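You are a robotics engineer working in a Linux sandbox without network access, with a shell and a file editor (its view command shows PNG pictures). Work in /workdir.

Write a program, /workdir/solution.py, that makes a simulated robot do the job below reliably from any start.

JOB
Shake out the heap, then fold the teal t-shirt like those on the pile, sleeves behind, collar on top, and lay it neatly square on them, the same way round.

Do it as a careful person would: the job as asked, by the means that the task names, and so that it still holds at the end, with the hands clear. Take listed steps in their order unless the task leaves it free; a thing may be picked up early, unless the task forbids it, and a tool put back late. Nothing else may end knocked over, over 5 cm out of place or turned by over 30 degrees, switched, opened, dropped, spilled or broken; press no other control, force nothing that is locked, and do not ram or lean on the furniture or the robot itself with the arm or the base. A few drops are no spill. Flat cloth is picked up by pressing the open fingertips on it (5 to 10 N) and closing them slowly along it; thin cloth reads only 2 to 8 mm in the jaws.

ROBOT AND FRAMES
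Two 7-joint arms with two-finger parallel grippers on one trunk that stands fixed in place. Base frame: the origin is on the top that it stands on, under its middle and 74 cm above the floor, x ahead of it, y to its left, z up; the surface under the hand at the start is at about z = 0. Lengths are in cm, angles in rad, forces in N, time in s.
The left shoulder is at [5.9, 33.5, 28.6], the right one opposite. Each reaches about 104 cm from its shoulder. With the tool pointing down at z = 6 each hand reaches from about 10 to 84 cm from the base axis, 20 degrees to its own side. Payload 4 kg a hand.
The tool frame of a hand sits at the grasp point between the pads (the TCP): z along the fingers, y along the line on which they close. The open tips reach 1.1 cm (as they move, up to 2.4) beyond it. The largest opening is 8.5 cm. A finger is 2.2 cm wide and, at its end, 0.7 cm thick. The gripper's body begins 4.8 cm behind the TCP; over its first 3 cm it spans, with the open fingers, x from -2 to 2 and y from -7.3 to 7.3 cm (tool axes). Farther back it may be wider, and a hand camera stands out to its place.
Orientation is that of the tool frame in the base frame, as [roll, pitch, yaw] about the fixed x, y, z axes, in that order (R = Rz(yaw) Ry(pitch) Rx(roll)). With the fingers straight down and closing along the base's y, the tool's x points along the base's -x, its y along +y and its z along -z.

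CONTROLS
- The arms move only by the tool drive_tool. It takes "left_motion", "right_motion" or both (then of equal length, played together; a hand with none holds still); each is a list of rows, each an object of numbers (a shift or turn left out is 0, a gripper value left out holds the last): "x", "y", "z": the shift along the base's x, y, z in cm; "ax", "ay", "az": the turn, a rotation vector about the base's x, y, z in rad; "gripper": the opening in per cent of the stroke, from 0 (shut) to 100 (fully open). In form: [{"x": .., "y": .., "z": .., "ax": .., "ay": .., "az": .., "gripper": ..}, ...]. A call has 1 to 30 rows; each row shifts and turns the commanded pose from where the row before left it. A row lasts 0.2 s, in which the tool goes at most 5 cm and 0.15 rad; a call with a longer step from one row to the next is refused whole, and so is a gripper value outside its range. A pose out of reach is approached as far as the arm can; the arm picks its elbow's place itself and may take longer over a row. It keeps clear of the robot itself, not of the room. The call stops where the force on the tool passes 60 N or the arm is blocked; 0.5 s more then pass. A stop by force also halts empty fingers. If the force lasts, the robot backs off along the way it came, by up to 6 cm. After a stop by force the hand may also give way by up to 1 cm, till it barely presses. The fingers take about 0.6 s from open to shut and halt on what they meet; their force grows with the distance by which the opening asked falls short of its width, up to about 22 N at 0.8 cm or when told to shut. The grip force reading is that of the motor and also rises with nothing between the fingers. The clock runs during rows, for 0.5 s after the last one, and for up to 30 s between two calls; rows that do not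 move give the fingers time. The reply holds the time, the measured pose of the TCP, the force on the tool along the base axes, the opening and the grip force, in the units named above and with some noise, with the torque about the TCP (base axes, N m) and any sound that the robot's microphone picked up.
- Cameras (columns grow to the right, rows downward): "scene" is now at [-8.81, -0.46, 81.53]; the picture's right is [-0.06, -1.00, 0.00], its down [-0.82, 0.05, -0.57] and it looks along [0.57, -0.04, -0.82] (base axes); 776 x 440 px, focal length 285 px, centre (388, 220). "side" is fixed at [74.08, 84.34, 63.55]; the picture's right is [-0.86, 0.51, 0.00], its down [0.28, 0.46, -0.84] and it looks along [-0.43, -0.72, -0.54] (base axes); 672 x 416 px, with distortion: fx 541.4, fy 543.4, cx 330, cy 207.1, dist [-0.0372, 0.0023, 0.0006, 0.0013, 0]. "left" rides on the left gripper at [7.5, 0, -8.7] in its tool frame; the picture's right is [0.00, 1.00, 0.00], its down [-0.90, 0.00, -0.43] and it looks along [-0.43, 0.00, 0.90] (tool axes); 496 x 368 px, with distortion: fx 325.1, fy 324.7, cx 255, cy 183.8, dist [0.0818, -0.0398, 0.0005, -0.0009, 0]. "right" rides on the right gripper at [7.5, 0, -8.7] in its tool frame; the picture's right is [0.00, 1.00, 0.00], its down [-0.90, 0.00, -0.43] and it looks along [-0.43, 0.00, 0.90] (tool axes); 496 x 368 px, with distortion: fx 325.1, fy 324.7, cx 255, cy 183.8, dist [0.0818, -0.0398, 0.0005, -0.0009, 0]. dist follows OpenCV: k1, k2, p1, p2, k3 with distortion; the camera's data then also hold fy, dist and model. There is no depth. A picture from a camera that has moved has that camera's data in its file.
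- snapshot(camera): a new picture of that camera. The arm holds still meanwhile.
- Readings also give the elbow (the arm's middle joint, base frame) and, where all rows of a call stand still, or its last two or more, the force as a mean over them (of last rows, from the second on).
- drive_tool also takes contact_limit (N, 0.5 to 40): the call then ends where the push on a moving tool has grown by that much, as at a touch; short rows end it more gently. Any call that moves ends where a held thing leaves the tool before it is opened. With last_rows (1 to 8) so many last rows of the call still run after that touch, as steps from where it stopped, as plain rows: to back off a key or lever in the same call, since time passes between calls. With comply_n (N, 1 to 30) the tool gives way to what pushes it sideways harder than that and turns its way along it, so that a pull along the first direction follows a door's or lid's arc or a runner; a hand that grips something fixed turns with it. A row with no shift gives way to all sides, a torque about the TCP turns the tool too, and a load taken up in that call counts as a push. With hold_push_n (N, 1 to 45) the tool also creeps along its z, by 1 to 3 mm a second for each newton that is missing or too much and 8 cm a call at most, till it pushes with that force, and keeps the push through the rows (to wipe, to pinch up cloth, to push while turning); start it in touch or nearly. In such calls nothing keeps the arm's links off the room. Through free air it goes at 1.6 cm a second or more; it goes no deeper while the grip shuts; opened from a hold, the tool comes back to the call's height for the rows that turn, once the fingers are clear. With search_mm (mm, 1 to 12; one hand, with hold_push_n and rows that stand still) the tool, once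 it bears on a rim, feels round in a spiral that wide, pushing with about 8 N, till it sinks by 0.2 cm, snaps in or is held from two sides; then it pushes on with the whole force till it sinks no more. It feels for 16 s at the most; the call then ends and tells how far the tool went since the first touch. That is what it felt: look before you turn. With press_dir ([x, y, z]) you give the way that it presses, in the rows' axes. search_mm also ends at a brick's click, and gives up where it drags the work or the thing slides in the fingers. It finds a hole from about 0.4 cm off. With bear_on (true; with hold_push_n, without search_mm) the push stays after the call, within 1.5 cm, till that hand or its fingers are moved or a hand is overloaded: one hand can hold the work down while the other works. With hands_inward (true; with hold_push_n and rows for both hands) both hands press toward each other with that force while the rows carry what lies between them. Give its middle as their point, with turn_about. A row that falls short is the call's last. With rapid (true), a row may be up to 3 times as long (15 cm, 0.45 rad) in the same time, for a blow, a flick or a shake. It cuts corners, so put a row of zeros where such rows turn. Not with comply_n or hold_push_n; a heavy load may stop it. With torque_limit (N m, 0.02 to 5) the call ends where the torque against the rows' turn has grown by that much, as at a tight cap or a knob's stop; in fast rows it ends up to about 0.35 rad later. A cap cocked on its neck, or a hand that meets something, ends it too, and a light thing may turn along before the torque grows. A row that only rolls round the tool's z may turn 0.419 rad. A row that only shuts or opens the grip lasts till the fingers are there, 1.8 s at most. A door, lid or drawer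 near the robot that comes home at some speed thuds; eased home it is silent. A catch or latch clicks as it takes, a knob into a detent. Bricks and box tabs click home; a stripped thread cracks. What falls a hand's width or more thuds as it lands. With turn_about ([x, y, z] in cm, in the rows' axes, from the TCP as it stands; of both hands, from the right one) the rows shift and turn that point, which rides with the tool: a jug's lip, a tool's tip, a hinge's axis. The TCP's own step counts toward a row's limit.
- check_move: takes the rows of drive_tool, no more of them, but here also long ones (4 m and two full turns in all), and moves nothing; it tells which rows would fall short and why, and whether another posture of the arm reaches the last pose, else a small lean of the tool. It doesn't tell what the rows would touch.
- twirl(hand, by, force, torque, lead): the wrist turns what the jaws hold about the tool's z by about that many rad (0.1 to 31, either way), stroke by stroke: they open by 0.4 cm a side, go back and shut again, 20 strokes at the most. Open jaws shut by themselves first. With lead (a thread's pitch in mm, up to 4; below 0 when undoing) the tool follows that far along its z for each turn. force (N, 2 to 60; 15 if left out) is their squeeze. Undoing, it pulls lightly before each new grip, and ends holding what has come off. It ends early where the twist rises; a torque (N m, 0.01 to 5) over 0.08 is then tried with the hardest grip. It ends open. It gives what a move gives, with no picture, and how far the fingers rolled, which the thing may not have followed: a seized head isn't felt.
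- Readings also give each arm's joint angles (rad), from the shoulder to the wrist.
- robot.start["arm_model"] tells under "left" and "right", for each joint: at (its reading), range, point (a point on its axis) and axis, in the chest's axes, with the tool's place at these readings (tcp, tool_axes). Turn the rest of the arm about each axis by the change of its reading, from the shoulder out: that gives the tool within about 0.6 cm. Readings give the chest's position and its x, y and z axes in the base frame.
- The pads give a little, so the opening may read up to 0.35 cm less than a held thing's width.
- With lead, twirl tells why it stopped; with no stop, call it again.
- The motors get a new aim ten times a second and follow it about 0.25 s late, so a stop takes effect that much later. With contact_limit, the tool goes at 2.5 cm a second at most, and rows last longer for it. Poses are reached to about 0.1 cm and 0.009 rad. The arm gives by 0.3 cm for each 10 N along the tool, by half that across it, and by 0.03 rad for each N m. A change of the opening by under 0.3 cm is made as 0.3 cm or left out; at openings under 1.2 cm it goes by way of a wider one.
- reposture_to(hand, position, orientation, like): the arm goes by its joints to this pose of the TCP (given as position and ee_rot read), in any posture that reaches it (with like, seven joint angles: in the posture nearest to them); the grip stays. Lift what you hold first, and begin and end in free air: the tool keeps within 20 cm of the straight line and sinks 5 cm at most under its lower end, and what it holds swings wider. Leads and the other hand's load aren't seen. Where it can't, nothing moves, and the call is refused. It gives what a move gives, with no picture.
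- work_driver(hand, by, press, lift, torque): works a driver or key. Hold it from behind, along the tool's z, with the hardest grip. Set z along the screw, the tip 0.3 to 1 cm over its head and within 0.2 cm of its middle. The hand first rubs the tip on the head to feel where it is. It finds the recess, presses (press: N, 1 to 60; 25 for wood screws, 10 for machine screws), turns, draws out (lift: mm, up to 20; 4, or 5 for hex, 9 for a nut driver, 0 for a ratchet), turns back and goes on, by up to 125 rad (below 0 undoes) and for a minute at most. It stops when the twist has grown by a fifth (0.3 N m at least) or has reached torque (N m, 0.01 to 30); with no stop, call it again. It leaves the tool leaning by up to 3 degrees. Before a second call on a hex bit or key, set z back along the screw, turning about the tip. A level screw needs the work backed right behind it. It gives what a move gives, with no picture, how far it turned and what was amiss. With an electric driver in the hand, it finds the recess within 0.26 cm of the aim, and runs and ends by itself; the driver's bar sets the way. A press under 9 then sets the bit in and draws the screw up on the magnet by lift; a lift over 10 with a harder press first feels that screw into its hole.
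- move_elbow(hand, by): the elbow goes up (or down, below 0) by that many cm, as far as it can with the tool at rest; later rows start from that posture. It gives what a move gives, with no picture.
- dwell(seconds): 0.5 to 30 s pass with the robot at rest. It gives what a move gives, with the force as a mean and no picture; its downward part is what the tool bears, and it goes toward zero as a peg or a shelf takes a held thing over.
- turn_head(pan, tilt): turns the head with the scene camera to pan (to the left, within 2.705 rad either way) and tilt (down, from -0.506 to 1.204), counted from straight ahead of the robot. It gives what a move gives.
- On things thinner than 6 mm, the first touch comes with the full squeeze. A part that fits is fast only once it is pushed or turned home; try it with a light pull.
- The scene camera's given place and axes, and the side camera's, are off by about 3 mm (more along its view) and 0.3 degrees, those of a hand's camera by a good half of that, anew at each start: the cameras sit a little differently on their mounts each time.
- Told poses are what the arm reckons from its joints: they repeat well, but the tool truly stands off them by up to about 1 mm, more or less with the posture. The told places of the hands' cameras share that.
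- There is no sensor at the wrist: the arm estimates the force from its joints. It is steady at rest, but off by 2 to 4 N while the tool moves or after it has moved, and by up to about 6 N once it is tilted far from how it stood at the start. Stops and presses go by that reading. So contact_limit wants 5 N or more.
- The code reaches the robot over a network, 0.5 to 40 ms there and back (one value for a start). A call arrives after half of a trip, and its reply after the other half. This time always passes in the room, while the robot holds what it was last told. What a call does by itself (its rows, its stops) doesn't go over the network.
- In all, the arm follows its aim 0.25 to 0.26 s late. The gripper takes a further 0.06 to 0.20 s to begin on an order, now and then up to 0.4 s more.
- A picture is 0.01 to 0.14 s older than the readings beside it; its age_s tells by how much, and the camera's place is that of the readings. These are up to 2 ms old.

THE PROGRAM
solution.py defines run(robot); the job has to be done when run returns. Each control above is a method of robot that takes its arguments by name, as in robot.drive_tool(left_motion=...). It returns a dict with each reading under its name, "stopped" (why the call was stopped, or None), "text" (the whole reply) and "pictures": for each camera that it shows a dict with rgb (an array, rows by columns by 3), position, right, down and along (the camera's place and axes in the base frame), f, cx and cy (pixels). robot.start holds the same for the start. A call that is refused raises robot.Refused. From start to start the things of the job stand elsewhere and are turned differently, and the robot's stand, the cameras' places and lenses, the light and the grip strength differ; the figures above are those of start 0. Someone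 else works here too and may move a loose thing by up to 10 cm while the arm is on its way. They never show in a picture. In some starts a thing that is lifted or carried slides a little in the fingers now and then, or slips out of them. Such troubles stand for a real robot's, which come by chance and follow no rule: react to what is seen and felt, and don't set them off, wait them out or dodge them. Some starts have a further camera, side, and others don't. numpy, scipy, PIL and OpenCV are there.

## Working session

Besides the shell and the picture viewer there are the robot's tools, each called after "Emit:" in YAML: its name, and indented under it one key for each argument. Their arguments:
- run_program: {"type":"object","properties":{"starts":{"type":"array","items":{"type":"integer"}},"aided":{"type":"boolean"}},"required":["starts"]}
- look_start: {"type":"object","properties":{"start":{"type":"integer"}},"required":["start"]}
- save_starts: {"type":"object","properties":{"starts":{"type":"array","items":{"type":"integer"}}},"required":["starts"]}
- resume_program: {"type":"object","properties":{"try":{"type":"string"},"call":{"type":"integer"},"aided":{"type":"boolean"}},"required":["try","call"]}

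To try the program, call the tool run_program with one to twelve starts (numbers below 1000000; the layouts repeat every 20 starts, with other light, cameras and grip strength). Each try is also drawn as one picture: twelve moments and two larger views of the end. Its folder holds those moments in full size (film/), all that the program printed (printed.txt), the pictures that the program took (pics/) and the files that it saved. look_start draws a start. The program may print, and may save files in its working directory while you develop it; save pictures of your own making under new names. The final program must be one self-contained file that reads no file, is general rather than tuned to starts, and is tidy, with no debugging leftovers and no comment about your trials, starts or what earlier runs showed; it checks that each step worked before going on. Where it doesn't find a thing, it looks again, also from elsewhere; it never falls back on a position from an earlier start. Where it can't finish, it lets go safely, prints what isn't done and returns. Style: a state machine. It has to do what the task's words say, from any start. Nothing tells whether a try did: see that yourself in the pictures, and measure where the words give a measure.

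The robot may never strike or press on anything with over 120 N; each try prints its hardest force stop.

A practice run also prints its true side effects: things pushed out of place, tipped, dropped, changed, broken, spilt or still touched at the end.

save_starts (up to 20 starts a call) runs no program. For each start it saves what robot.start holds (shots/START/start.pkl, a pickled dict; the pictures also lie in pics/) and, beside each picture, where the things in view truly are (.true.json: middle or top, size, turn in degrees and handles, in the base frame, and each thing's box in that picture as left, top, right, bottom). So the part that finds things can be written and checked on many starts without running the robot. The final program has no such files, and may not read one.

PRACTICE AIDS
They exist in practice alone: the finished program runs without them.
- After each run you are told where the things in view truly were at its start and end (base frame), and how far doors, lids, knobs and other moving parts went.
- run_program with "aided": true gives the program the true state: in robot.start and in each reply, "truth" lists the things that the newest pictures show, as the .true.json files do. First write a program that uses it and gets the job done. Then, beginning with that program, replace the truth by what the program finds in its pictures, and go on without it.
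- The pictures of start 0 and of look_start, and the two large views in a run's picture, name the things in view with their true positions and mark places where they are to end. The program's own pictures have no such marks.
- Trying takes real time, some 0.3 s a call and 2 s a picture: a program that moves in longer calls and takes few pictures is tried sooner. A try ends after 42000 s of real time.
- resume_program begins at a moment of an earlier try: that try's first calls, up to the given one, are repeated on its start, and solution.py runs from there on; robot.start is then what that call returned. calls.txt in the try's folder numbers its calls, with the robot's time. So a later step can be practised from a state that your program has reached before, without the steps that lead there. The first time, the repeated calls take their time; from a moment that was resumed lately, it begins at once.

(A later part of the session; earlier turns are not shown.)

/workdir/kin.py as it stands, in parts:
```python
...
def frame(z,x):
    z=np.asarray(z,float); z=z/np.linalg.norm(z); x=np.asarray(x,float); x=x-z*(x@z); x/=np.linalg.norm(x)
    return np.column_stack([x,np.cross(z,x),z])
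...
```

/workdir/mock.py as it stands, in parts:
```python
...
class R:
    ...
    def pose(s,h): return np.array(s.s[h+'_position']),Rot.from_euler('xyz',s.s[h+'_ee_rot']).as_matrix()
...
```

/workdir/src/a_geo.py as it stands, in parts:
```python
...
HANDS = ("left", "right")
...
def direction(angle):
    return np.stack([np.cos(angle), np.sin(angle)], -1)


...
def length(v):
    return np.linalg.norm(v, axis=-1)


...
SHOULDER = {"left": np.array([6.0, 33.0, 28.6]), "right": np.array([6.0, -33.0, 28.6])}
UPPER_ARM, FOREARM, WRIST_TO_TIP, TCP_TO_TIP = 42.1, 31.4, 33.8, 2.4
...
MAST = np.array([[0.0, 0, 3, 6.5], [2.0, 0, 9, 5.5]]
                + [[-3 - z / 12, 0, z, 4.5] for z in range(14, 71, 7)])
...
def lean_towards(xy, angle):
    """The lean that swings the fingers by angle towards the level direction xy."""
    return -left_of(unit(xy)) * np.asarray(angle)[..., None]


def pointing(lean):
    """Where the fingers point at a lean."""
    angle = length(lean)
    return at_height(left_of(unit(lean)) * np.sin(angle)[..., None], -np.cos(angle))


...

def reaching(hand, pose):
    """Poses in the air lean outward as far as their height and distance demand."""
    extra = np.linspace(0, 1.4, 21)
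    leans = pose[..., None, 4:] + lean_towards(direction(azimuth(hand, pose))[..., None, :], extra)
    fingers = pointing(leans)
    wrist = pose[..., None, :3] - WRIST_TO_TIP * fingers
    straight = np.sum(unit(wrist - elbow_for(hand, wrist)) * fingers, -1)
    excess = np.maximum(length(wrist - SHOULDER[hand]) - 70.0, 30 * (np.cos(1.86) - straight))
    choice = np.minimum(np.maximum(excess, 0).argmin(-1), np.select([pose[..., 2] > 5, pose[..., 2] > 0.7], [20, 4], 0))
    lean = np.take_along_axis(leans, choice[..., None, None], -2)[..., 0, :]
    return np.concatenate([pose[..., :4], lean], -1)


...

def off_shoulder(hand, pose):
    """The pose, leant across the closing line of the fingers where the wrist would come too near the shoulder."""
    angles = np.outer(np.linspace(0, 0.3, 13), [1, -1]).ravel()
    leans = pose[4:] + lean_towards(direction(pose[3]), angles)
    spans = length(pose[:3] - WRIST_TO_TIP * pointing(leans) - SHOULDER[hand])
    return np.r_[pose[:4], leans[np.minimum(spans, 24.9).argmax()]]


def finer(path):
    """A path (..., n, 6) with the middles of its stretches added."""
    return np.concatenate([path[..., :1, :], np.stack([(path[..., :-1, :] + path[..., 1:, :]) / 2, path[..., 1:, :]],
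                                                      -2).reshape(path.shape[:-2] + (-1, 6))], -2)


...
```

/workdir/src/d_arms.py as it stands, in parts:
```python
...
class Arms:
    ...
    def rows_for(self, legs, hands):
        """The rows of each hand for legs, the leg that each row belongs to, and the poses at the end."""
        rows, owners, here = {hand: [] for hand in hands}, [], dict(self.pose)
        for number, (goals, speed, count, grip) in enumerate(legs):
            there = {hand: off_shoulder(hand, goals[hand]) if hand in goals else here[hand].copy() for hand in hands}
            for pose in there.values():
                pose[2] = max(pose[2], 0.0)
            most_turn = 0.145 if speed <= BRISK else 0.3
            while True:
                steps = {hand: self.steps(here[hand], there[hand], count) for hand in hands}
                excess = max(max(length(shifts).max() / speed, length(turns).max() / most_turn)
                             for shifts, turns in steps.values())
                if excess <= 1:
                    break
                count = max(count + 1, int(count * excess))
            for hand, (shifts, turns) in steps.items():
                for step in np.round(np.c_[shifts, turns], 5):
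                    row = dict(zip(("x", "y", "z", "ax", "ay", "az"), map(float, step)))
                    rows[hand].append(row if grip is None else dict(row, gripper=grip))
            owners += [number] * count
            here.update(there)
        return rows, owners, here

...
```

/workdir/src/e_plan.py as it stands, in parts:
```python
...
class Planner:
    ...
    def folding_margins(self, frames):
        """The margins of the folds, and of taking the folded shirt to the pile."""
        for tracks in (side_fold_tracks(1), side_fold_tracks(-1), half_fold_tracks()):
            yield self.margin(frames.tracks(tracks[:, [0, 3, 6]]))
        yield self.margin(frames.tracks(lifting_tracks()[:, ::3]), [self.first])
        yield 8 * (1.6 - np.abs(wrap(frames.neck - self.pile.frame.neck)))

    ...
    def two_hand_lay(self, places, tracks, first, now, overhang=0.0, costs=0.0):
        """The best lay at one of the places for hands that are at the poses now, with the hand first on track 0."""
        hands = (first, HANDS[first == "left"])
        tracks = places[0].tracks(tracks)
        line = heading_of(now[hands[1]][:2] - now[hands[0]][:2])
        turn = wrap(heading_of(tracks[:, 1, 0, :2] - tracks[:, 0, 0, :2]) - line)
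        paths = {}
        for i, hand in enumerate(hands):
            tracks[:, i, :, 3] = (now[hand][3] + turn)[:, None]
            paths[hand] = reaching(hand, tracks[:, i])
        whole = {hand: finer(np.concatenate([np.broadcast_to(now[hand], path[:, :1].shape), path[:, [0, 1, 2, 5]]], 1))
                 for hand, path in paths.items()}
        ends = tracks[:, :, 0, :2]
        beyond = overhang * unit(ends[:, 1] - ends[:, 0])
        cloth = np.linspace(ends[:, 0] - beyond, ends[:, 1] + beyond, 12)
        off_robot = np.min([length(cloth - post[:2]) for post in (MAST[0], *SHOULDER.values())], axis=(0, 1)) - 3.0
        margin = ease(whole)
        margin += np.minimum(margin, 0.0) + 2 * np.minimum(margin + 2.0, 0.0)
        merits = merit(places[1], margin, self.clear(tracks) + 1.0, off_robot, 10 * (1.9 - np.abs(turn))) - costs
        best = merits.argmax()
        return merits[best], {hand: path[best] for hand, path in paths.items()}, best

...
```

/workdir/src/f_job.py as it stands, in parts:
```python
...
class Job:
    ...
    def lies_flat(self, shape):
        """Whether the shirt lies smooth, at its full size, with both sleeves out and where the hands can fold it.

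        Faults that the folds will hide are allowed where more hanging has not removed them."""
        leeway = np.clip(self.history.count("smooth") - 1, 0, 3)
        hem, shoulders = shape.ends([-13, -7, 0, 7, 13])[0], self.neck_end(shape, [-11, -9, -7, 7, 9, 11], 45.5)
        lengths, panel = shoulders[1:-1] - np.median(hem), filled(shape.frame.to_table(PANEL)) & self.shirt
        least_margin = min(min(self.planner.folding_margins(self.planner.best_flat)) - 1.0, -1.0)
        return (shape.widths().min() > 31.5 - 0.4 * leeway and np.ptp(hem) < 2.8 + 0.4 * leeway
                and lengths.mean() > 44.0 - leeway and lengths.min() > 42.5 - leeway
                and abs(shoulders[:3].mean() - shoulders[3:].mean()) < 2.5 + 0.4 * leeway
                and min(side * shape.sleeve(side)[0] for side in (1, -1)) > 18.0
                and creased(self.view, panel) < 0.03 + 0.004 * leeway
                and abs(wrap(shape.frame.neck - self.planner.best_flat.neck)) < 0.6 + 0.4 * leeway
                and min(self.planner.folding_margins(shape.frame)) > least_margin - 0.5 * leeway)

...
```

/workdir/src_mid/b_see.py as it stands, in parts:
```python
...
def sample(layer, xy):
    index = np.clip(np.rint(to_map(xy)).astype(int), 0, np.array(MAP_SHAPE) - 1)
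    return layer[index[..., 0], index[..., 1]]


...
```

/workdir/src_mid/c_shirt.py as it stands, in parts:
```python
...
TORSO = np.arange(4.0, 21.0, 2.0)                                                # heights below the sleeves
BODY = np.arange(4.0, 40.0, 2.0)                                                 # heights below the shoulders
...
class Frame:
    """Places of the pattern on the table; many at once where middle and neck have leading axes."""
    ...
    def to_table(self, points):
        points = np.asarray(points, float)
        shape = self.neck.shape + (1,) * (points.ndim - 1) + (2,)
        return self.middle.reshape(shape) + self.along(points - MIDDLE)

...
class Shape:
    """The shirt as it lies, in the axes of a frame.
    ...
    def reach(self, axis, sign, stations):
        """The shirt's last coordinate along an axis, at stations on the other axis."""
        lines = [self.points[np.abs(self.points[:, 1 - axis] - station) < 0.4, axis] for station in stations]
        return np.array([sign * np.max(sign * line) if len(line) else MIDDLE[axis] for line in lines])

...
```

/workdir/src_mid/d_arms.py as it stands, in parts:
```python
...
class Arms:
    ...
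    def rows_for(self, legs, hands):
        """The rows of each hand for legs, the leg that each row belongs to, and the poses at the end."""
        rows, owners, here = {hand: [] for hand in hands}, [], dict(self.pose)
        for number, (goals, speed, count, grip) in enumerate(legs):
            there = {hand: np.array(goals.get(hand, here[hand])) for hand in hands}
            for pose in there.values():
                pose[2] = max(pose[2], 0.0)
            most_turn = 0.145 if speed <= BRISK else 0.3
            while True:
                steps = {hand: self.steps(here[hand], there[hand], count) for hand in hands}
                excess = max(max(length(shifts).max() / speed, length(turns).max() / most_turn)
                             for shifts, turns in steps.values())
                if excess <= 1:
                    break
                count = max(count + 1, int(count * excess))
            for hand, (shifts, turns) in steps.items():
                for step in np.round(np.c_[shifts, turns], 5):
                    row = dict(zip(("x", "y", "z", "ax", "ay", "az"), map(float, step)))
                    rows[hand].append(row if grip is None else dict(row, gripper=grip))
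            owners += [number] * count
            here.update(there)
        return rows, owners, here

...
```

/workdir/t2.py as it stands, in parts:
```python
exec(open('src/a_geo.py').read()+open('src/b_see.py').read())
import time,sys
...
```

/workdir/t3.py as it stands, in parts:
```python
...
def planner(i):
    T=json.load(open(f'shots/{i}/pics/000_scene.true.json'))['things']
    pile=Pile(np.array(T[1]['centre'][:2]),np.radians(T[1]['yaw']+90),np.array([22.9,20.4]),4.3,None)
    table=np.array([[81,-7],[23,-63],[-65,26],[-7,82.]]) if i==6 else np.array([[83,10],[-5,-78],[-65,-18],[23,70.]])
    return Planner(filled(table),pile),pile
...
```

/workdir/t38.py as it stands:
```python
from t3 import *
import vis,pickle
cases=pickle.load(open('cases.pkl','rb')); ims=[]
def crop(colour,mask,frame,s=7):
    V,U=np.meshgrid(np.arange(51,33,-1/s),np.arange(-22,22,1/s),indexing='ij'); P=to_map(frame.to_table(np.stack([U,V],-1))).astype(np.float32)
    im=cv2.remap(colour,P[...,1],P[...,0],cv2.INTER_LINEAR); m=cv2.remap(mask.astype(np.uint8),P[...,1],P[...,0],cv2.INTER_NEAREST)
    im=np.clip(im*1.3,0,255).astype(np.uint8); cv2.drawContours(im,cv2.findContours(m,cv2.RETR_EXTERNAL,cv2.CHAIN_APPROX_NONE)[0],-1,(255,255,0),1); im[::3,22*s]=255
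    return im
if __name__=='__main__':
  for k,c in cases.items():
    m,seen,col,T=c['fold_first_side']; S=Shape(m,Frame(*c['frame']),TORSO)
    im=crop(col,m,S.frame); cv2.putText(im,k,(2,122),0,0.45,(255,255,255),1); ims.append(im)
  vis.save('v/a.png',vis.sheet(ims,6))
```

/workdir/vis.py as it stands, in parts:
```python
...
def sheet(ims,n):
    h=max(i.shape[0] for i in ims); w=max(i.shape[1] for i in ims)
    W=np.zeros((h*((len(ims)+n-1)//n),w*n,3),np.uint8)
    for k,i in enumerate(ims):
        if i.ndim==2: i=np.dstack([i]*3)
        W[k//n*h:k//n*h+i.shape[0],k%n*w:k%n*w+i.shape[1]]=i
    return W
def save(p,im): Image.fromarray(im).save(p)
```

```bash
cd /workdir && python3 - <<'E'
def sub(f,a,b,n=1):
    s=open(f).read(); assert s.count(a)==n,(f,a,s.count(a)); open(f,'w').write(s.replace(a,b))
sub('src/e_plan.py','''        off_robot = np.min([length(cloth - post[:2]) for post in (MAST[0], *SHOULDER.values())], axis=(0, 1)) - 3.0
''','''        off_robot = np.min([length(cloth) - 3.0] + [length(cloth - SHOULDER[hand][:2]) - 7.0 for hand in HANDS], axis=(0, 1))
''')
E
python3 t43.py 6 2 13 5 | cut -c1-300; ./mk.sh dev.py;  (timeout 400 python3 mock.py 6 2 > m1.err 2>&1 & timeout 400 python3 mock.py 6 3 > m2.err 2>&1; wait); for d in runs/mock_6_2 runs/mock_6_3; do grep -E "STATE|lay|END|GIVE|Trace|Error|flat\?|first|: " $d/log.txt | grep -v -E "inspect$|^  [0-9]" | cut -c1-170 | head -50; echo; done; wc -l m1.err m2.err
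```

```text
6 old 5s flat [35 11] 45 | sheet -5.1 [17 13]150 | Sl+1 -4.5 [27  7]320D | Sl-1 -8.5 [27  7]320U | Sr+1 -6.5 [33 15] 50U | Sr-1 -2.5 [33 15] 50D | Hl-1 -5.3 [35 11] 45D
6 new 5s flat [33 11] 50 | sheet -5.2 [17 13]150 | Sl+1 -7.2 [31 11]220D | Sl-1 -3.2 [31 11]220U | Sr+1 -6.7 [33 15] 50U | Sr-1 -2.7 [33 15] 50D | Hl-1 -5.7 [33 13] 45D
2 old 6s flat [37 -1] 135 | sheet  0.2 [33 13]135 | Sl+1  0.6 [39  1]210D | Sl-1  1.0 [37  3]210D | Sr+1 -3.5 [41  5]130U | Sr-1  0.5 [41  5]130D | Hl+1 -1.7 [41  3]135D
2 new 6s flat [37 -1] 135 | sheet  0.2 [33 13]135 | Sl+1  0.6 [39  1]210D | Sl-1  0.3 [39  1]210D | Sr+1 -3.5 [41  5]130U | Sr-1  0.5 [41  5]130D | Hl+1 -1.7 [41  3]135D
13 old 7s flat [35 -5] 135 | sheet -0.8 [37 17]120 | Sl+1 -0.7 [39 -1]210D | Sl-1 -0.3 [39 -1]210D | Sr+1 -4.5 [33 -5]140U | Sr-1 -0.5 [33 -5]140D | Hl+1 -2.4 [37 -3]130D
13 new 7s flat [35 -5] 135 | sheet -0.8 [37 17]120 | Sl+1 -0.6 [39 -1]210D | Sl-1 -0.4 [39 -1]210D | Sr+1 -4.5 [33 -5]140U | Sr-1 -0.5 [33 -5]140D | Hl+1 -2.4 [37 -3]130D
5 old 6s flat [39  1] 135 | sheet  0.2 [33 13]135 | Sl+1  0.6 [39  1]210D | Sl-1  1.1 [37  3]210D | Sr+1 -3.5 [41  5]130U | Sr-1  0.5 [41  5]130D | Hl+1 -1.4 [39  1]135D
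5 new 6s flat [39  1] 135 | sheet  0.2 [33 13]135 | Sl+1  0.7 [39  1]210D | Sl-1  0.3 [39  1]210D | Sr+1 -3.5 [41  5]130U | Sr-1  0.5 [41  5]130D | Hl+1 -1.4 [39  1]135D
STATE survey
STATE shake
STATE shake
STATE shake
STATE stretch
  lay -5.1 [37.0, -1.0] 300.0 ease -1.4
STATE shake
STATE stretch
  lay -5.0 [35.0, -1.0] 300.0 ease -1.0
STATE shake
STATE stretch
  lay -5.0 [35.0, -1.0] 300.0 ease -1.0
STATE shake
STATE stretch
  lay -5.3 [37.0, -3.0] 300.0 ease -0.5
STATE shake
STATE stretch
  lay -5.1 [37.0, -1.0] 300.0 ease -0.7
STATE shake
STATE stretch
  lay -5.2 [35.0, -1.0] 300.0 ease -1.2
STATE loosen
  first r side 1 -5.5 face 1
  lay -5.5 [33.0, 13.0] 50.0 ease 1.5
  flat? False w 32.4 hem 1.3 [42.4, 42.4, 42.1, 40.6, 40.4, 40.2] cr 0.0 m [2.2, -3.4, -0.8, -1.2, 11.3]
STATE smooth
  first l side -1 -5.6 face 1
  lay -5.6 [33.0, 13.0] 50.0 ease -0.5
  flat? False w 32.6 hem 1.0 [43.7, 44.7, 45.0, 44.5, 44.5, 43.8] cr 0.0 m [1.9, -4.6, 1.4, -2.2, 11.5]
STATE loosen
  first r side 1 -5.6 face 1
  lay -5.6 [33.0, 13.0] 50.0 ease 0.2
  flat? False w 32.6 hem 1.0 [43.8, 42.7, 41.9, 40.6, 40.3, 39.9] cr 0.0 m [0.3, -5.4, 0.8, -1.9, 12.3]
STATE spread
  first r side 1 -7.5 face -1
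  lay -7.5 [35.0, 15.0] 50.0 ease 0.4
STATE smooth
  first r side -1 -9.6 face -1
  lay -9.6 [33.0, 13.0] 50.0 ease -0.6
STATE spread
  first r side -1 -3.5 face 1
  lay -3.5 [35.0, 15.0] 50.0 ease 0.4
  flat? False w 31.8 hem 1.8 [43.4, 43.6, 43.8, 41.8, 41.9, 41.6] cr 0.0 m [-0.1, -5.0, 1.9, -2.2, 12.0]
STATE smooth
  first r side 1 -5.6 face 1
  lay -5.6 [33.0, 13.0] 50.0 ease -0.5
  flat? False w 30.0 hem 4.2 [42.5, 42.7, 43.0, 44.1, 44.3, 43.5] cr 0.0 m [1.5, -3.6, -4.3, -5.8, -10.7]
STATE spread
  first l side 1 -6.2 face 1
  lay -6.2 [27.0, 13.0] 220.0 ease -0.0

STATE survey
STATE shake
STATE shake
STATE shake
STATE stretch
  lay -5.0 [35.0, -1.0] 300.0 ease -1.2
STATE shake
STATE shake
STATE stretch
  lay -5.3 [37.0, -3.0] 300.0 ease -0.8
STATE shake
STATE stretch
  lay -5.0 [35.0, -1.0] 300.0 ease -1.4
STATE smooth
  first r side 1 -5.6 face 1
  lay -5.6 [33.0, 13.0] 50.0 ease -0.6
  flat? True w 33.1 hem 1.2 [41.8, 42.6, 44.7, 44.9, 44.7, 43.7] cr 0.0 m [2.3, -3.5, -0.3, -2.0, 11.4]
STATE fold_first_side
STATE fold_second_side
STATE fold_half
fold_half: the sides are not folded straight
STATE let_go
STATE shake
STATE stretch
  lay -5.3 [37.0, -3.0] 300.0 ease -0.4
STATE shake
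STATE stretch
  lay -5.1 [35.0, -1.0] 300.0 ease -1.5
STATE shake
STATE stretch
  lay -4.9 [35.0, -1.0] 300.0 ease -1.1
STATE shake
STATE stretch
  lay -5.0 [37.0, -1.0] 300.0 ease -0.9
STATE shake
GIVEUP too many attempts
END survey inspect shake inspect shake inspect shake inspect stretch inspect shake inspect shake inspect stretch inspect shake inspect stretch inspect smooth inspect fold

0 m1.err
0 m2.err
0 total
```

```bash
cd /workdir && cp -r src src_b && python3 - <<'E'
def sub(f,a,b,n=1):
    s=open(f).read(); assert s.count(a)==n,(f,a,s.count(a)); open(f,'w').write(s.replace(a,b))
A='src/a_geo.py'
s=open(A).read(); i=s.index('def off_shoulder'); j=s.index('def finer'); open(A,'w').write(s[:i]+s[j:])
sub(A,'''def reaching(hand, pose):
    """Poses in the air lean outward as far as their height and distance demand."""
''','''def with_lean(pose, leans, choice):
    return np.concatenate([pose[..., :4], np.take_along_axis(leans, choice[..., None, None], -2)[..., 0, :]], -1)


def off_shoulder(hand, pose):
    """The poses, leant across the fingers' closing line where the wrist would come too near the shoulder."""
    angles = np.outer(np.linspace(0, 0.28, 8), [1, -1]).ravel()
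    leans = pose[..., None, 4:] + lean_towards(direction(pose[..., 3:4]), angles)
    spans = length(pose[..., None, :3] - WRIST_TO_TIP * pointing(leans) - SHOULDER[hand])
    return with_lean(pose, leans, np.minimum(spans, 24.7).argmax(-1))


def reaching(hand, pose):
    """Poses in the air lean outward as far as their height and distance demand."""
''')
sub(A,'''    lean = np.take_along_axis(leans, choice[..., None, None], -2)[..., 0, :]
    return np.concatenate([pose[..., :4], lean], -1)
''','''    return off_shoulder(hand, with_lean(pose, leans, choice))
''')
sub('src/d_arms.py','''{hand: off_shoulder(hand, goals[hand]) if hand in goals else here[hand].copy() for hand in hands}''','''{hand: np.array(goals.get(hand, here[hand])) for hand in hands}''')
E
python3 t43.py 6 2 13 5 7 0 | cut -c1-300 | grep new; python3 t45.py 2>&1 | cut -c1-300 | head -11
```

```text
6 new 4s flat [33 13] 45 | sheet -3.5 [39 -3]300 | Sl+1 -5.1 [29  9]320D | Sl-1 -3.0 [27 13]230U | Sr+1 -5.8 [29 17] 50U | Sr-1 -1.8 [29 17] 50D | Hl-1 -5.2 [33 13] 45D
2 new 6s flat [37 -1] 135 | sheet  0.2 [33 13]135 | Sl+1  0.6 [39  1]210D | Sl-1  0.3 [39  1]210D | Sr+1 -2.0 [31  1]160D | Sr-1  0.5 [41  5]130D | Hl+1 -1.7 [41  3]135D
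13 new 6s flat [35 -5] 135 | sheet -0.8 [37 17]120 | Sl+1 -0.6 [39 -1]210D | Sl-1 -0.4 [39 -1]210D | Sr+1 -3.8 [29 -1]160D | Sr-1 -0.5 [33 -5]140D | Hl+1 -2.4 [37 -3]130D
5 new 8s flat [39  1] 135 | sheet  0.2 [33 13]135 | Sl+1  0.7 [39  1]210D | Sl-1  0.3 [39  1]210D | Sr+1 -3.5 [41  5]130U | Sr-1  0.5 [41  5]130D | Hl+1 -1.4 [39  1]135D
7 new 5s flat [37 -3] 135 | sheet -0.2 [33 13]135 | Sl+1  0.5 [39  1]210D | Sl-1  0.3 [39  1]210D | Sr+1 -4.0 [41  5]130U | Sr-1 -0.0 [41  5]130D | Hl+1 -2.0 [39 -1]135D
0 new 5s flat [39  1] 135 | sheet  0.2 [33 13]135 | Sl+1  0.7 [39  1]210D | Sl-1  0.3 [39  1]210D | Sr+1 -2.6 [31 -1]160D | Sr-1  0.8 [39  5]130D | Hl+1 -1.2 [39  1]135D
[33. 13.] 45.0 [ 2.3  0.6 -0.9  0.1 10.1]
sheet left -3.5 [39. -3.] 300 place -3.0 {'rnear': [42.0, 39.4, 16.0, 0.8, 0.9, 0.7, 0.8], 'rmast': [0.4, 0.5, 3.6, 7.8, 12.5, 13.8, 15.2]}
S left 1 -3.0 [27. 13.] 230 place -2.3 {'lnear': [44.6, 44.0, 27.8, 3.4, 1.2, 0.3, 1.0], 'rmast': [25.3, 25.4, 17.4, -0.5, -0.5, -0.2, 0.9]}
S left -1 -8.5 [31. 11.] 320 place -3.3 {'lnear': [41.5, 39.8, 10.2, 0.8, 1.1, 0.8, 0.4], 'lout': [17.5, 19.8, 2.7, -1.3, 1.7, 3.1, 3.9], 'lmast': [-1.8, -2.0, 12.2, 25.8, 26.6, 26.6, 25.9], 'rout': [-3.1, 1.5, 27.2, 48.1, 50.6, 51.3, 51.1]}
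H left 1 -15.8 [21. -3.] 75 place -6.6 {'rnear': [45.1, 44.4, 22.8, 0.5, -1.5, -2.4, -0.7], 'rout': [31.2, 33.4, 22.2, 2.8, -1.4, -2.8, -3.4], 'rroll': [18.3, 18.3, 16.9, 3.7, -1.8, -1.0, 2.6], 'arms': [-4.0, -5.0, 7.0, 17.2, 14.4, 13.1, 12.4]}
H left -1 -5.2 [33. 13.] 45 place -5.0 {'lnear': [37.5, 37.2, 8.5, 0.3, 0.2, 1.0, 4.0], 'lmast': [25.7, 26.1, 25.3, 6.7, 1.6, 0.8, 2.4]}
sheet right -4.7 [15. 17.] 165 place -4.4 {'rmast': [25.4, 25.4, 23.2, 5.6, 0.9, -0.2, 1.1], 'lnear': [43.3, 40.9, 16.8, 0.6, 0.5, 0.5, 0.3], 'lout': [35.4, 35.4, 18.3, 5.0, 1.2, -0.2, -0.9]}
S right 1 -7.9 [27. 19.] 50 place -1.5 {'rmast': [-1.9, -2.8, 5.3, 10.6, 14.5, 16.0, 17.8], 'arms': [-2.9, -1.7, 6.2, 22.8, 23.5, 21.5, 19.5]}
S right -1 -1.8 [29. 17.] 50 place -0.8 {'lnear': [43.7, 43.1, 26.7, 2.1, 1.1, 0.2, 0.9]}
H right 1 -5.2 [33. 13.] 45 place -5.0 {'lnear': [37.5, 37.2, 8.5, 0.3, 0.2, 1.0, 4.0], 'lmast': [25.7, 26.1, 25.3, 6.7, 1.6, 0.8, 2.4]}
H right -1 -15.8 [21. -3.] 75 place -6.6 {'rnear': [45.1, 44.4, 22.8, 0.5, -1.5, -2.4, -0.7], 'rout': [31.2, 33.4, 22.2, 2.8, -1.4, -2.8, -3.4], 'rroll': [18.3, 18.3, 16.9, 3.7, -1.8, -1.0, 2.6], 'arms': [-4.0, -5.0, 7.0, 17.2, 14.4, 13.1, 12.4]}
```

```bash
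cd /workdir && rm -rf src && cp -r src_b src && python3 - <<'E'
def sub(f,a,b,n=1):
    s=open(f).read(); assert s.count(a)==n,(f,a,s.count(a)); open(f,'w').write(s.replace(a,b))
sub('src/e_plan.py','''        off_robot = np.min([length(cloth) - 3.0] + [length(cloth - SHOULDER[hand][:2]) - 7.0 for hand in HANDS], axis=(0, 1))
''','''        off_shoulders = np.min([length(cloth - SHOULDER[hand][:2]) for hand in HANDS], axis=0)
        off_robot = np.minimum(length(cloth) - 3.0, 3 * (off_shoulders - 7.5)).min(0)
''')
sub('src/f_job.py','min(min(self.planner.folding_margins(self.planner.best_flat)) - 1.0, -1.0)','1.6 * min(*self.planner.folding_margins(self.planner.best_flat), 0.0) - 1.0')
E
python3 t43.py 6 2 13 | cut -c1-300 | grep new; ./mk.sh dev.py;  (timeout 450 python3 mock.py 6 2 > m1.err 2>&1 & timeout 450 python3 mock.py 6 3 > m2.err 2>&1; wait); for d in runs/mock_6_2 runs/mock_6_3; do grep -E "STATE|lay|END|GIVE|Trace|Error|flat\?|first|: " $d/log.txt | grep -v -E "inspect$|^  [0-9]" | cut -c1-170 | head -50; echo; done; wc -l m1.err m2.err
```

```text
6 new 5s flat [33 11] 50 | sheet -5.2 [17 13]150 | Sl+1 -7.2 [31 11]220D | Sl-1 -3.2 [31 11]220U | Sr+1 -6.7 [33 15] 50U | Sr-1 -2.7 [33 15] 50D | Hl-1 -5.7 [33 13] 45D
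2 new 7s flat [37 -1] 135 | sheet  0.2 [33 13]135 | Sl+1  0.6 [39  1]210D | Sl-1  0.7 [39  1]210D | Sr+1 -3.5 [41  5]130U | Sr-1  0.5 [41  5]130D | Hl+1 -1.7 [41  3]135D
13 new 7s flat [35 -5] 135 | sheet -0.8 [37 17]120 | Sl+1 -0.6 [39 -1]210D | Sl-1 -0.3 [39 -1]210D | Sr+1 -4.5 [33 -5]140U | Sr-1 -0.5 [33 -5]140D | Hl+1 -2.4 [37 -3]130D
STATE survey
STATE shake
STATE shake
STATE shake
STATE stretch
  lay -5.2 [39.0, -1.0] 300.0 ease -0.5
STATE shake
STATE stretch
  lay -5.3 [37.0, -3.0] 300.0 ease -1.3
STATE loosen
  first l side -1 -5.6 face 1
  lay -5.6 [33.0, 13.0] 50.0 ease 0.2
  flat? False w 33.7 hem 0.2 [42.4, 42.5, 42.5, 42.1, 41.8, 42.2] cr 0.0 m [3.3, -2.1, -1.0, -2.6, 10.9]
STATE smooth
  first r side 1 -5.6 face 1
  lay -5.6 [33.0, 13.0] 50.0 ease -0.6
  flat? True w 32.7 hem 1.1 [43.7, 44.5, 45.1, 44.7, 44.9, 44.1] cr 0.0 m [1.8, -4.2, 1.5, -2.2, 11.5]
STATE fold_first_side
STATE fold_second_side
STATE fold_half
STATE stack
STATE check_stack
  matches True edges [[-1.1, 2.3], [0.4, 0.2], [0.6, 1.8], [2.1, 0.7]] emblem [-2.6, -0.3] T {'centre': None, 'corners': None, 'top_z': 0}
END survey inspect shake inspect shake inspect shake inspect stretch inspect shake inspect stretch inspect loosen inspect smooth inspect fold_first_side fold_second_side 

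STATE survey
STATE shake
STATE shake
STATE shake
STATE stretch
  lay -5.3 [39.0, -3.0] 300.0 ease -0.9
STATE shake
STATE shake
STATE stretch
  lay -5.2 [37.0, -3.0] 300.0 ease -0.9
STATE shake
STATE stretch
  lay -5.3 [37.0, -1.0] 300.0 ease -0.6
STATE shake
STATE stretch
  lay -5.2 [37.0, -3.0] 300.0 ease -1.1
STATE shake
STATE stretch
  lay -5.3 [39.0, -3.0] 300.0 ease -0.7
STATE smooth
  first r side 1 -5.6 face 1
  lay -5.6 [33.0, 13.0] 50.0 ease -0.6
  flat? False w 29.4 hem 5.3 [47.0, 47.1, 46.4, 42.9, 42.2, 41.7] cr 0.0 m [-1.9, -4.6, -8.3, -4.9, -11.9]
STATE spread
  first l side 1 -6.2 face 1
  lay -6.2 [27.0, 13.0] 220.0 ease -0.0
  flat? False w 33.7 hem 2.5 [37.9, 38.1, 38.3, 39.6, 39.6, 39.9] cr 0.0 m [-4.6, -1.1, -3.2, -5.4, 7.8]
STATE shake
STATE shake
STATE stretch
  lay -5.3 [39.0, -3.0] 300.0 ease -0.8
STATE spread
  first r side -1 -6.8 face 1
  lay -6.8 [29.0, 13.0] 140.0 ease -2.5
  flat? False w 14.2 hem 15.0 [37.5, 38.4, 40.1, 41.7, 41.0, 40.4] cr 1.1 m [-4.6, -5.9, -4.6, 2.6, 7.5]
STATE loosen
  first l side 1 -10.6 face 1
  lay -10.6 [25.0, 13.0] 120.0 ease -3.3
  flat? False w 33.9 hem 4.7 [43.9, 44.5, 44.0, 45.1, 44.3, 43.4] cr 0.2 m [-7.5, -6.2, -5.1, -1.1, 4.2]
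STATE spread
  first r side -1 -3.6 face 1
  lay -3.6 [35.0, 15.0] 50.0 ease -0.1
  flat? False w 30.7 hem 2.2 [39.0, 38.8, 39.2, 40.0, 39.8, 39.9] cr 0.0 m [0.3, -4.0, 1.9, -1.6, 11.7]
STATE loosen
  first r side 1 -5.5 face 1
  lay -5.5 [33.0, 13.0] 50.0 ease 1.5
  flat? False w 33.8 hem 0.3 [39.4, 39.4, 39.5, 41.1, 42.0, 42.6] cr 0.0 m [4.0, -3.8, 0.1, -3.3, 10.5]
STATE spread
  first r side 1 -7.9 face -1
  lay -7.9 [35.0, 15.0] 50.0 ease -0.6

 0 m1.err
 1 m2.err
 1 total
```

```bash
cd /workdir && python3 ce.py 023 380 4 all 2>&1 | tail -15; cat ce.py | head -40
```

```text
11
import sys,glob,re,os
from vis import *
# ce.py batch scale ncols starts [pile]: last overhead picture of clean runs in the axes of the true top pile shirt (ends.json)
ENDS=json.load(open('ends.json')); rows=[]; S=int(sys.argv[2])
for i in (sys.argv[4].split(',') if sys.argv[4]!='all' else ENDS):
    d=f'runs/{sys.argv[1]}_start{i}'
    if not os.path.isdir(d): continue
    x,y,yaw,x0,y0,yaw0=ENDS[i]
    ps=sorted(p for p in glob.glob(d+'/pics/*.png') if 'left' in p or 'right' in p)
    for tag in (['pile'] if len(sys.argv)>5 else [])+['end']:
        if tag=='end': p=ps[-2]; mid=np.array([x,y]); ang=np.radians(yaw+90); z=6.4
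        else: p=[q for q in ps if not os.path.basename(q).startswith('000')][0]; mid=np.array([x0,y0]); ang=np.radians(yaw0+90); z=4.2
        c=load(p); R=17
        V,U=np.meshgrid(np.linspace(R,-R,S),np.linspace(R,-R,S),indexing='ij'); e=np.array([np.cos(ang),np.sin(ang)]); f=np.array([-e[1],e[0]])
        P=mid+V[...,None]*e+U[...,None]*f; u,v=project(c,np.concatenate([P,np.full((S,S,1),z)],-1))
        im=cv2.remap(c['rgb'],u.astype(np.float32),v.astype(np.float32),cv2.INTER_CUBIC); im=np.clip(im*(140/max(np.median(im[S//4:3*S//4,S//4:3*S//4,1]),70)),0,255).astype(np.uint8)
        px=lambda a,b:(int((R-a)/2/R*S),int((R-b)/2/R*S))
        cv2.rectangle(im,px(10.75,12.2),px(-10.75,-12.2),(255,255,255),1)
        cv2.rectangle(im,px(13.25,14.7),px(-13.25,-14.7),(255,80,80),1)
        cv2.line(im,px(0,17),px(0,14.7),(255,255,255),1)
        cv2.putText(im,f"s{i} {tag}",(2,12),0,0.45,(255,255,0),1); rows.append(im)
save('v/a.png',sheet(rows,int(sys.argv[3]))); print(len(rows))
```

View /workdir/v/a.png

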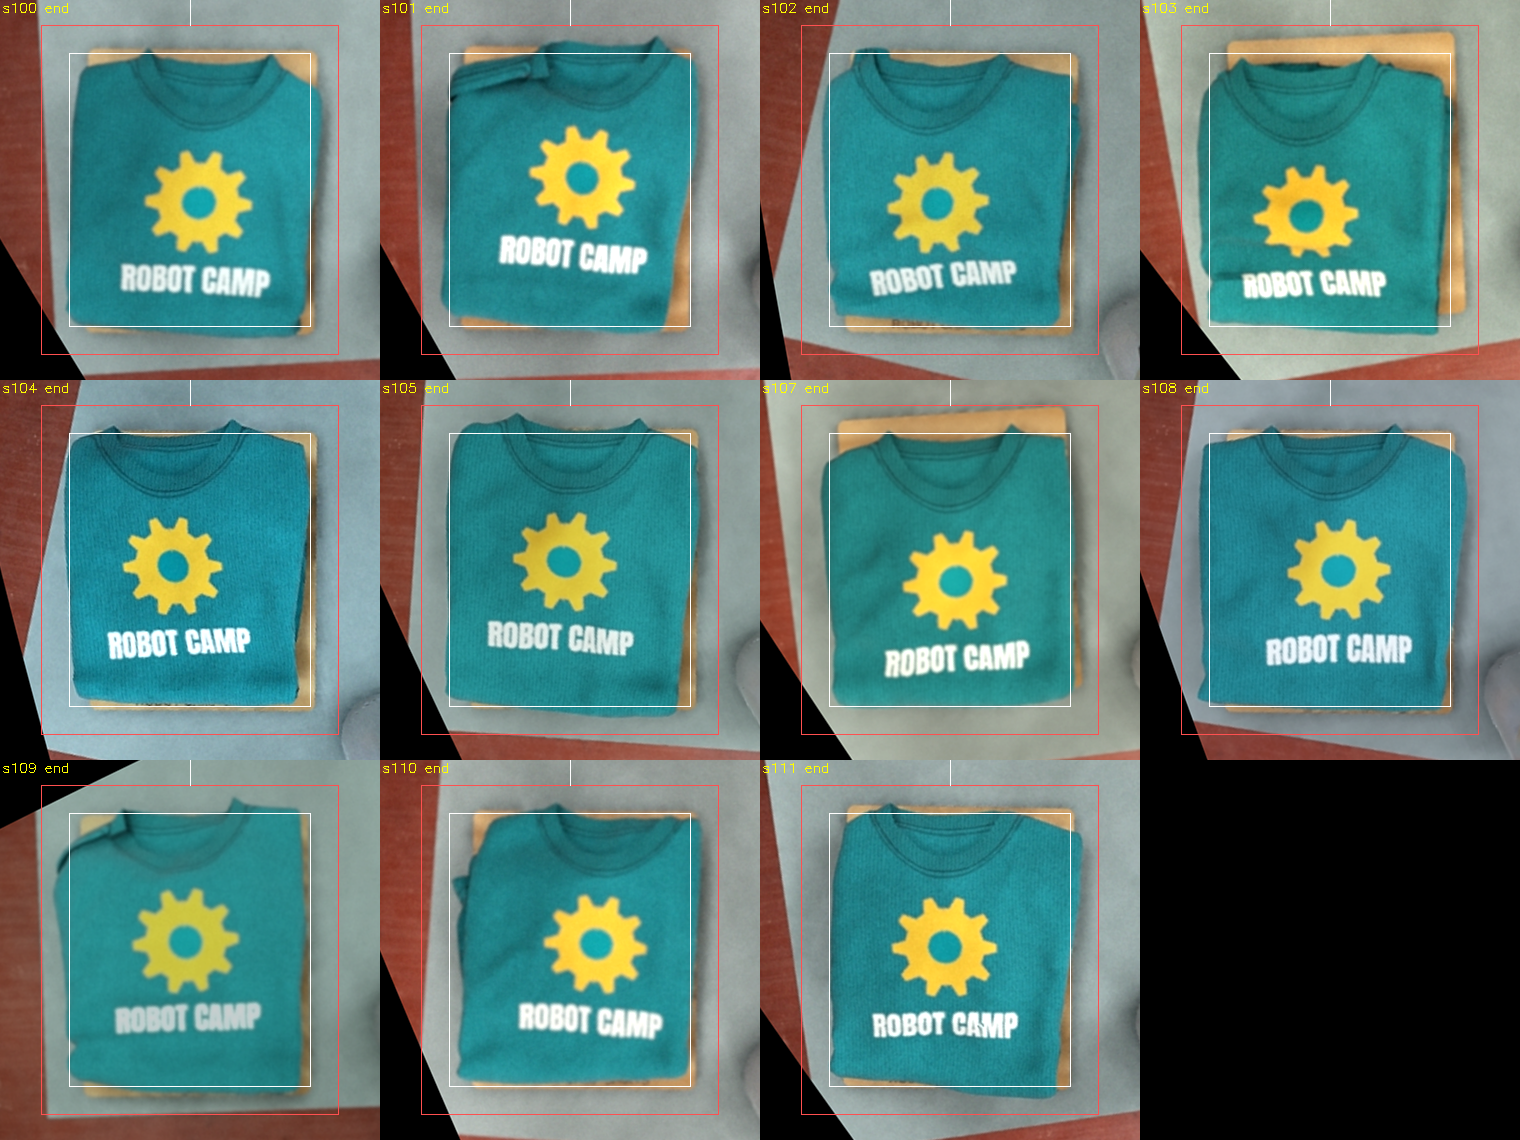

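```bash
cd /workdir && cat > t47.py <<'E'
from t38 import *
ims=[]
for k,c in cases.items():
    if k[:3]!='023': continue
    F=Shape(c['fold_first_side'][0],Frame(*c['frame']),TORSO).frame
    for t in('fold_first_side','fold_second_side','fold_half'):
        m,seen,col,T=c[t]; im=crop(col,m,F,8); cv2.putText(im,k+t[4:9],(2,138),0,0.45,(255,255,255),1); ims.append(im)
vis.save('v/a.png',vis.sheet(ims,3))
E
python3 t47.py
```

```text
(no output)
```

View /workdir/v/a.png

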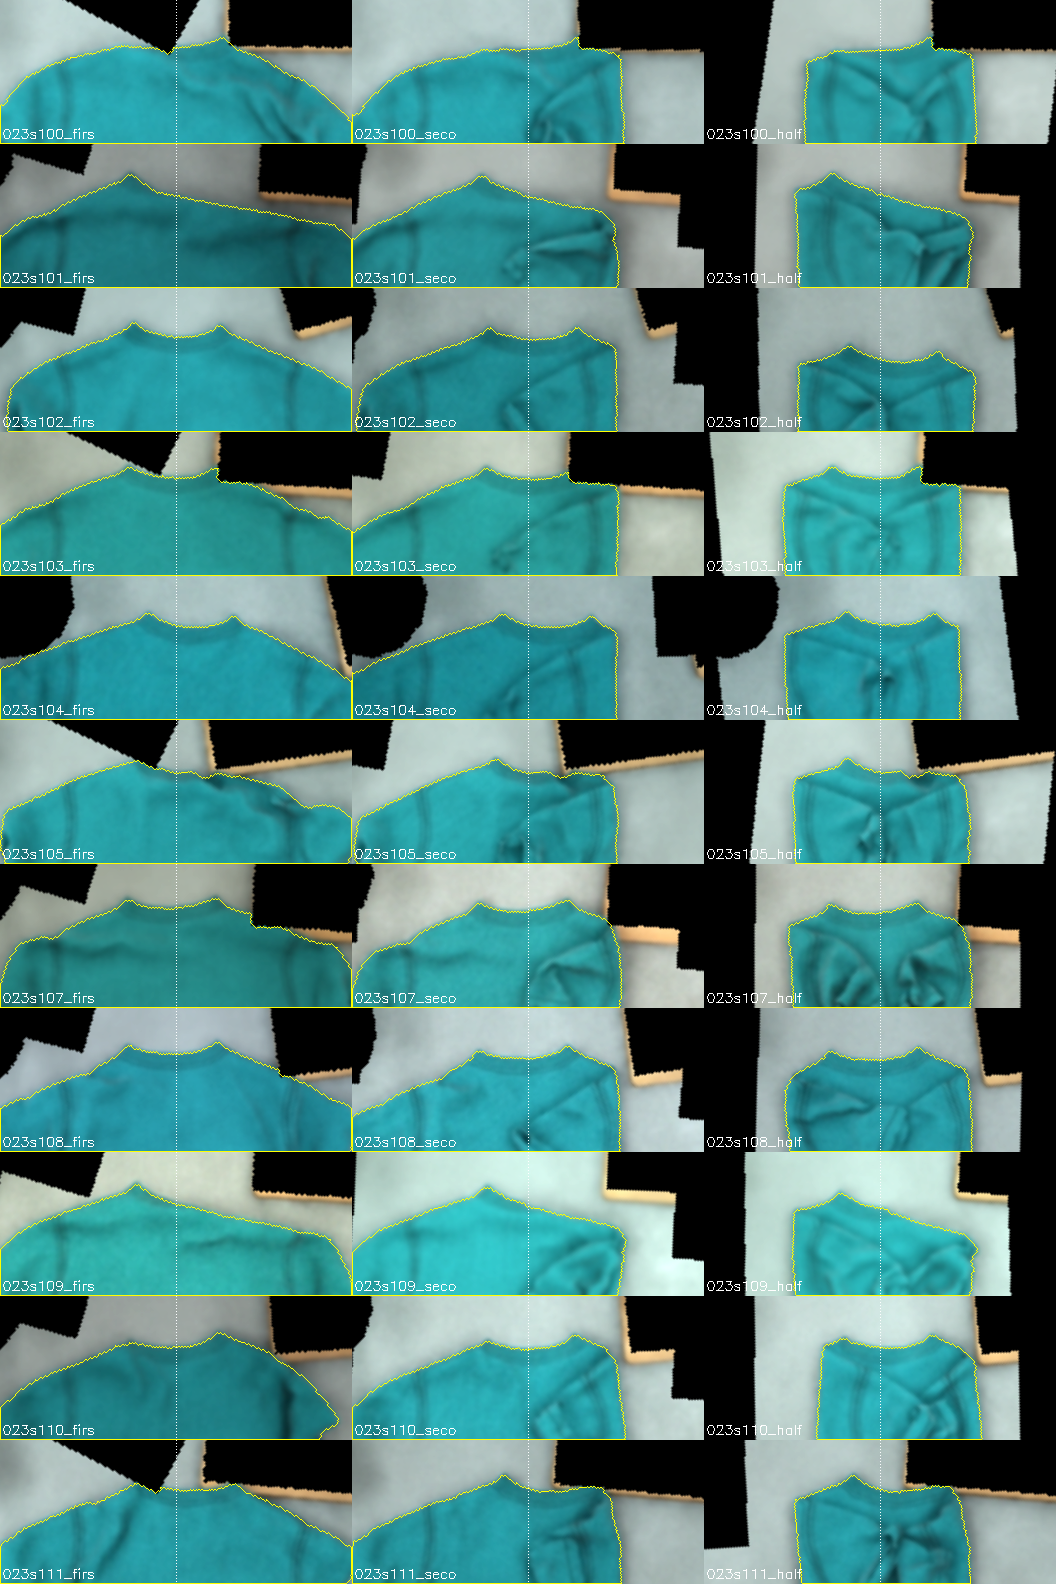

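```bash
cd /workdir && cat > t48.py <<'E'
from t38 import *
def collar(S,seen):
    across=np.arange(-11,11.1,0.25); top=S.reach(1,1,across)
    top=np.where(sample(seen,S.frame.to_table(np.c_[across,top+0.8])),top,np.nan)
    peaks=np.nan_to_num(top[8:-8]-(top[:-16]+top[16:])/2)
    sc=peaks[:-44]+peaks[44:]; mids=across[30:-30]
    return mids[sc.argmax()],sc.max()
ims=[]
for k,c in cases.items():
    m,seen,col,T=c['fold_first_side']; S=Shape(m,Frame(*c['frame']),TORSO)
    u,q=collar(S,seen)
    im=crop(col,m,S.frame,6)[:84]
    for x in(u-5.5,u+5.5): im[:20,int((22+x)*6)]=(255,0,0)
    cv2.putText(im,f'{k} {u:.1f} q{q:.1f}',(2,80),0,0.45,(255,255,255),1); ims.append(im)
vis.save('v/a.png',vis.sheet(ims,5))
E
python3 t48.py
```

```text
(no output)
```

View /workdir/v/a.png

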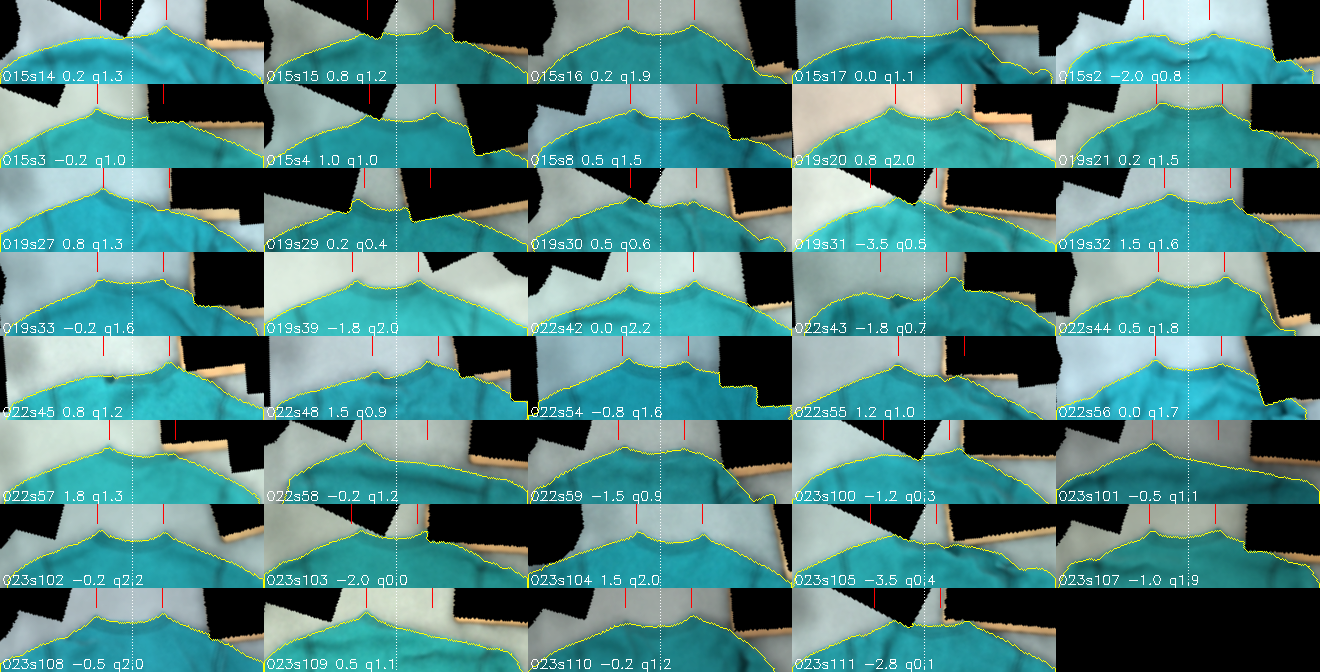

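```bash
cd /workdir && sed -e "s/m,seen,col,T=c\['fold_first_side'\]; S=Shape(m,Frame(\*c\['frame'\]),TORSO)/F=Shape(c['fold_first_side'][0],Frame(*c['frame']),TORSO).frame; m,seen,col,T=c['fold_second_side']; S=Shape(m,F,BODY,10.65)/" t48.py > t49.py && python3 t49.py
```

```text
(no output)
```

View /workdir/v/a.png

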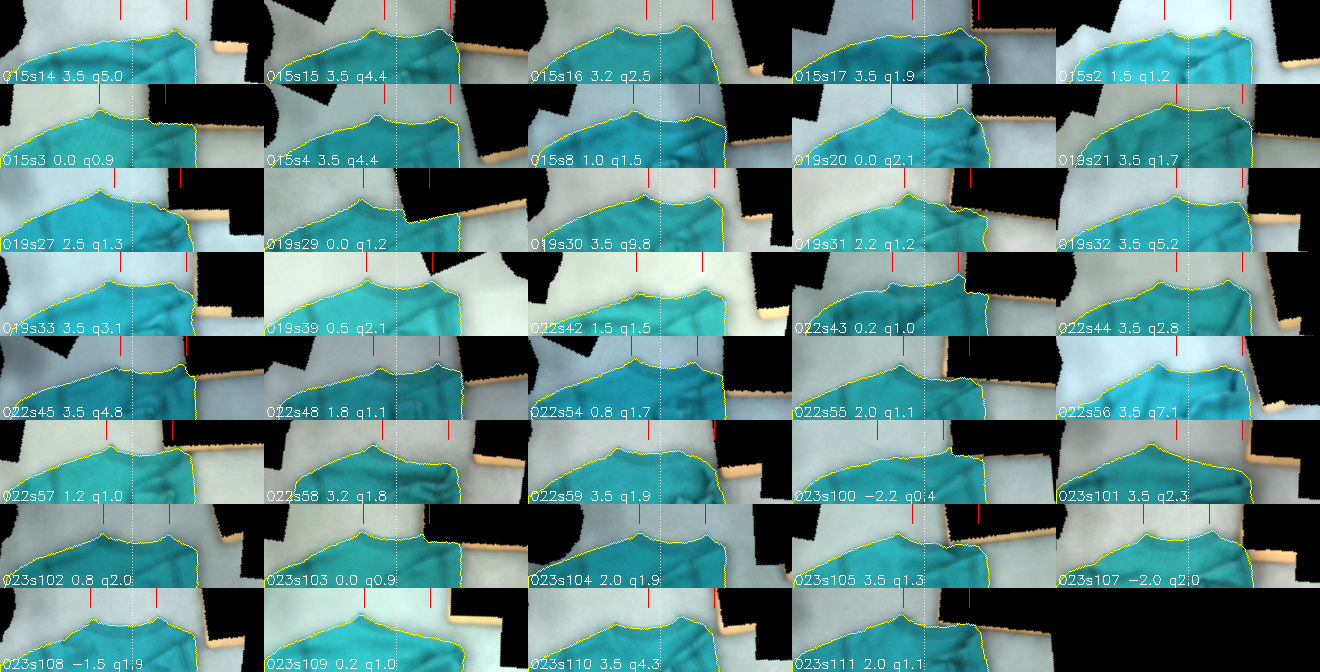

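```bash
cd /workdir && cat > t49.py <<'E'
from t38 import *
def collar(S,seen):
    across=np.arange(-38,39)*0.25; top=S.reach(1,1,across)
    top=np.where(sample(seen,S.frame.to_table(np.c_[across,top+0.8])),top,np.nan)
    peaks=np.minimum(np.nan_to_num(top[6:-6]-(top[:-12]+top[12:])/2),1.0)
    sc=peaks[:-44]+peaks[44:]; mids=across[28:-28]
    return mids[sc.argmax()],sc.max()
ims=[]
for k,c in cases.items():
    S1=Shape(c['fold_first_side'][0],Frame(*c['frame']),TORSO); u1,q1=collar(S1,c['fold_first_side'][1])
    m,seen,col,T=c['fold_second_side']; S=Shape(m,S1.frame,BODY,10.65)
    u,q=collar(S,seen)
    im=crop(col,m,S.frame,6)[:84]
    for x in(u-5.5,u+5.5): im[:20,int((22+x)*6)]=(255,0,0)
    cv2.putText(im,f'{k[3:]} {u:.1f} q{q:.1f} | {u1:.1f} q{q1:.1f}',(2,80),0,0.45,(255,255,255),1); ims.append(im)
vis.save('v/a.png',vis.sheet(ims,5))
E
python3 t49.py
```

```text
(no output)
```

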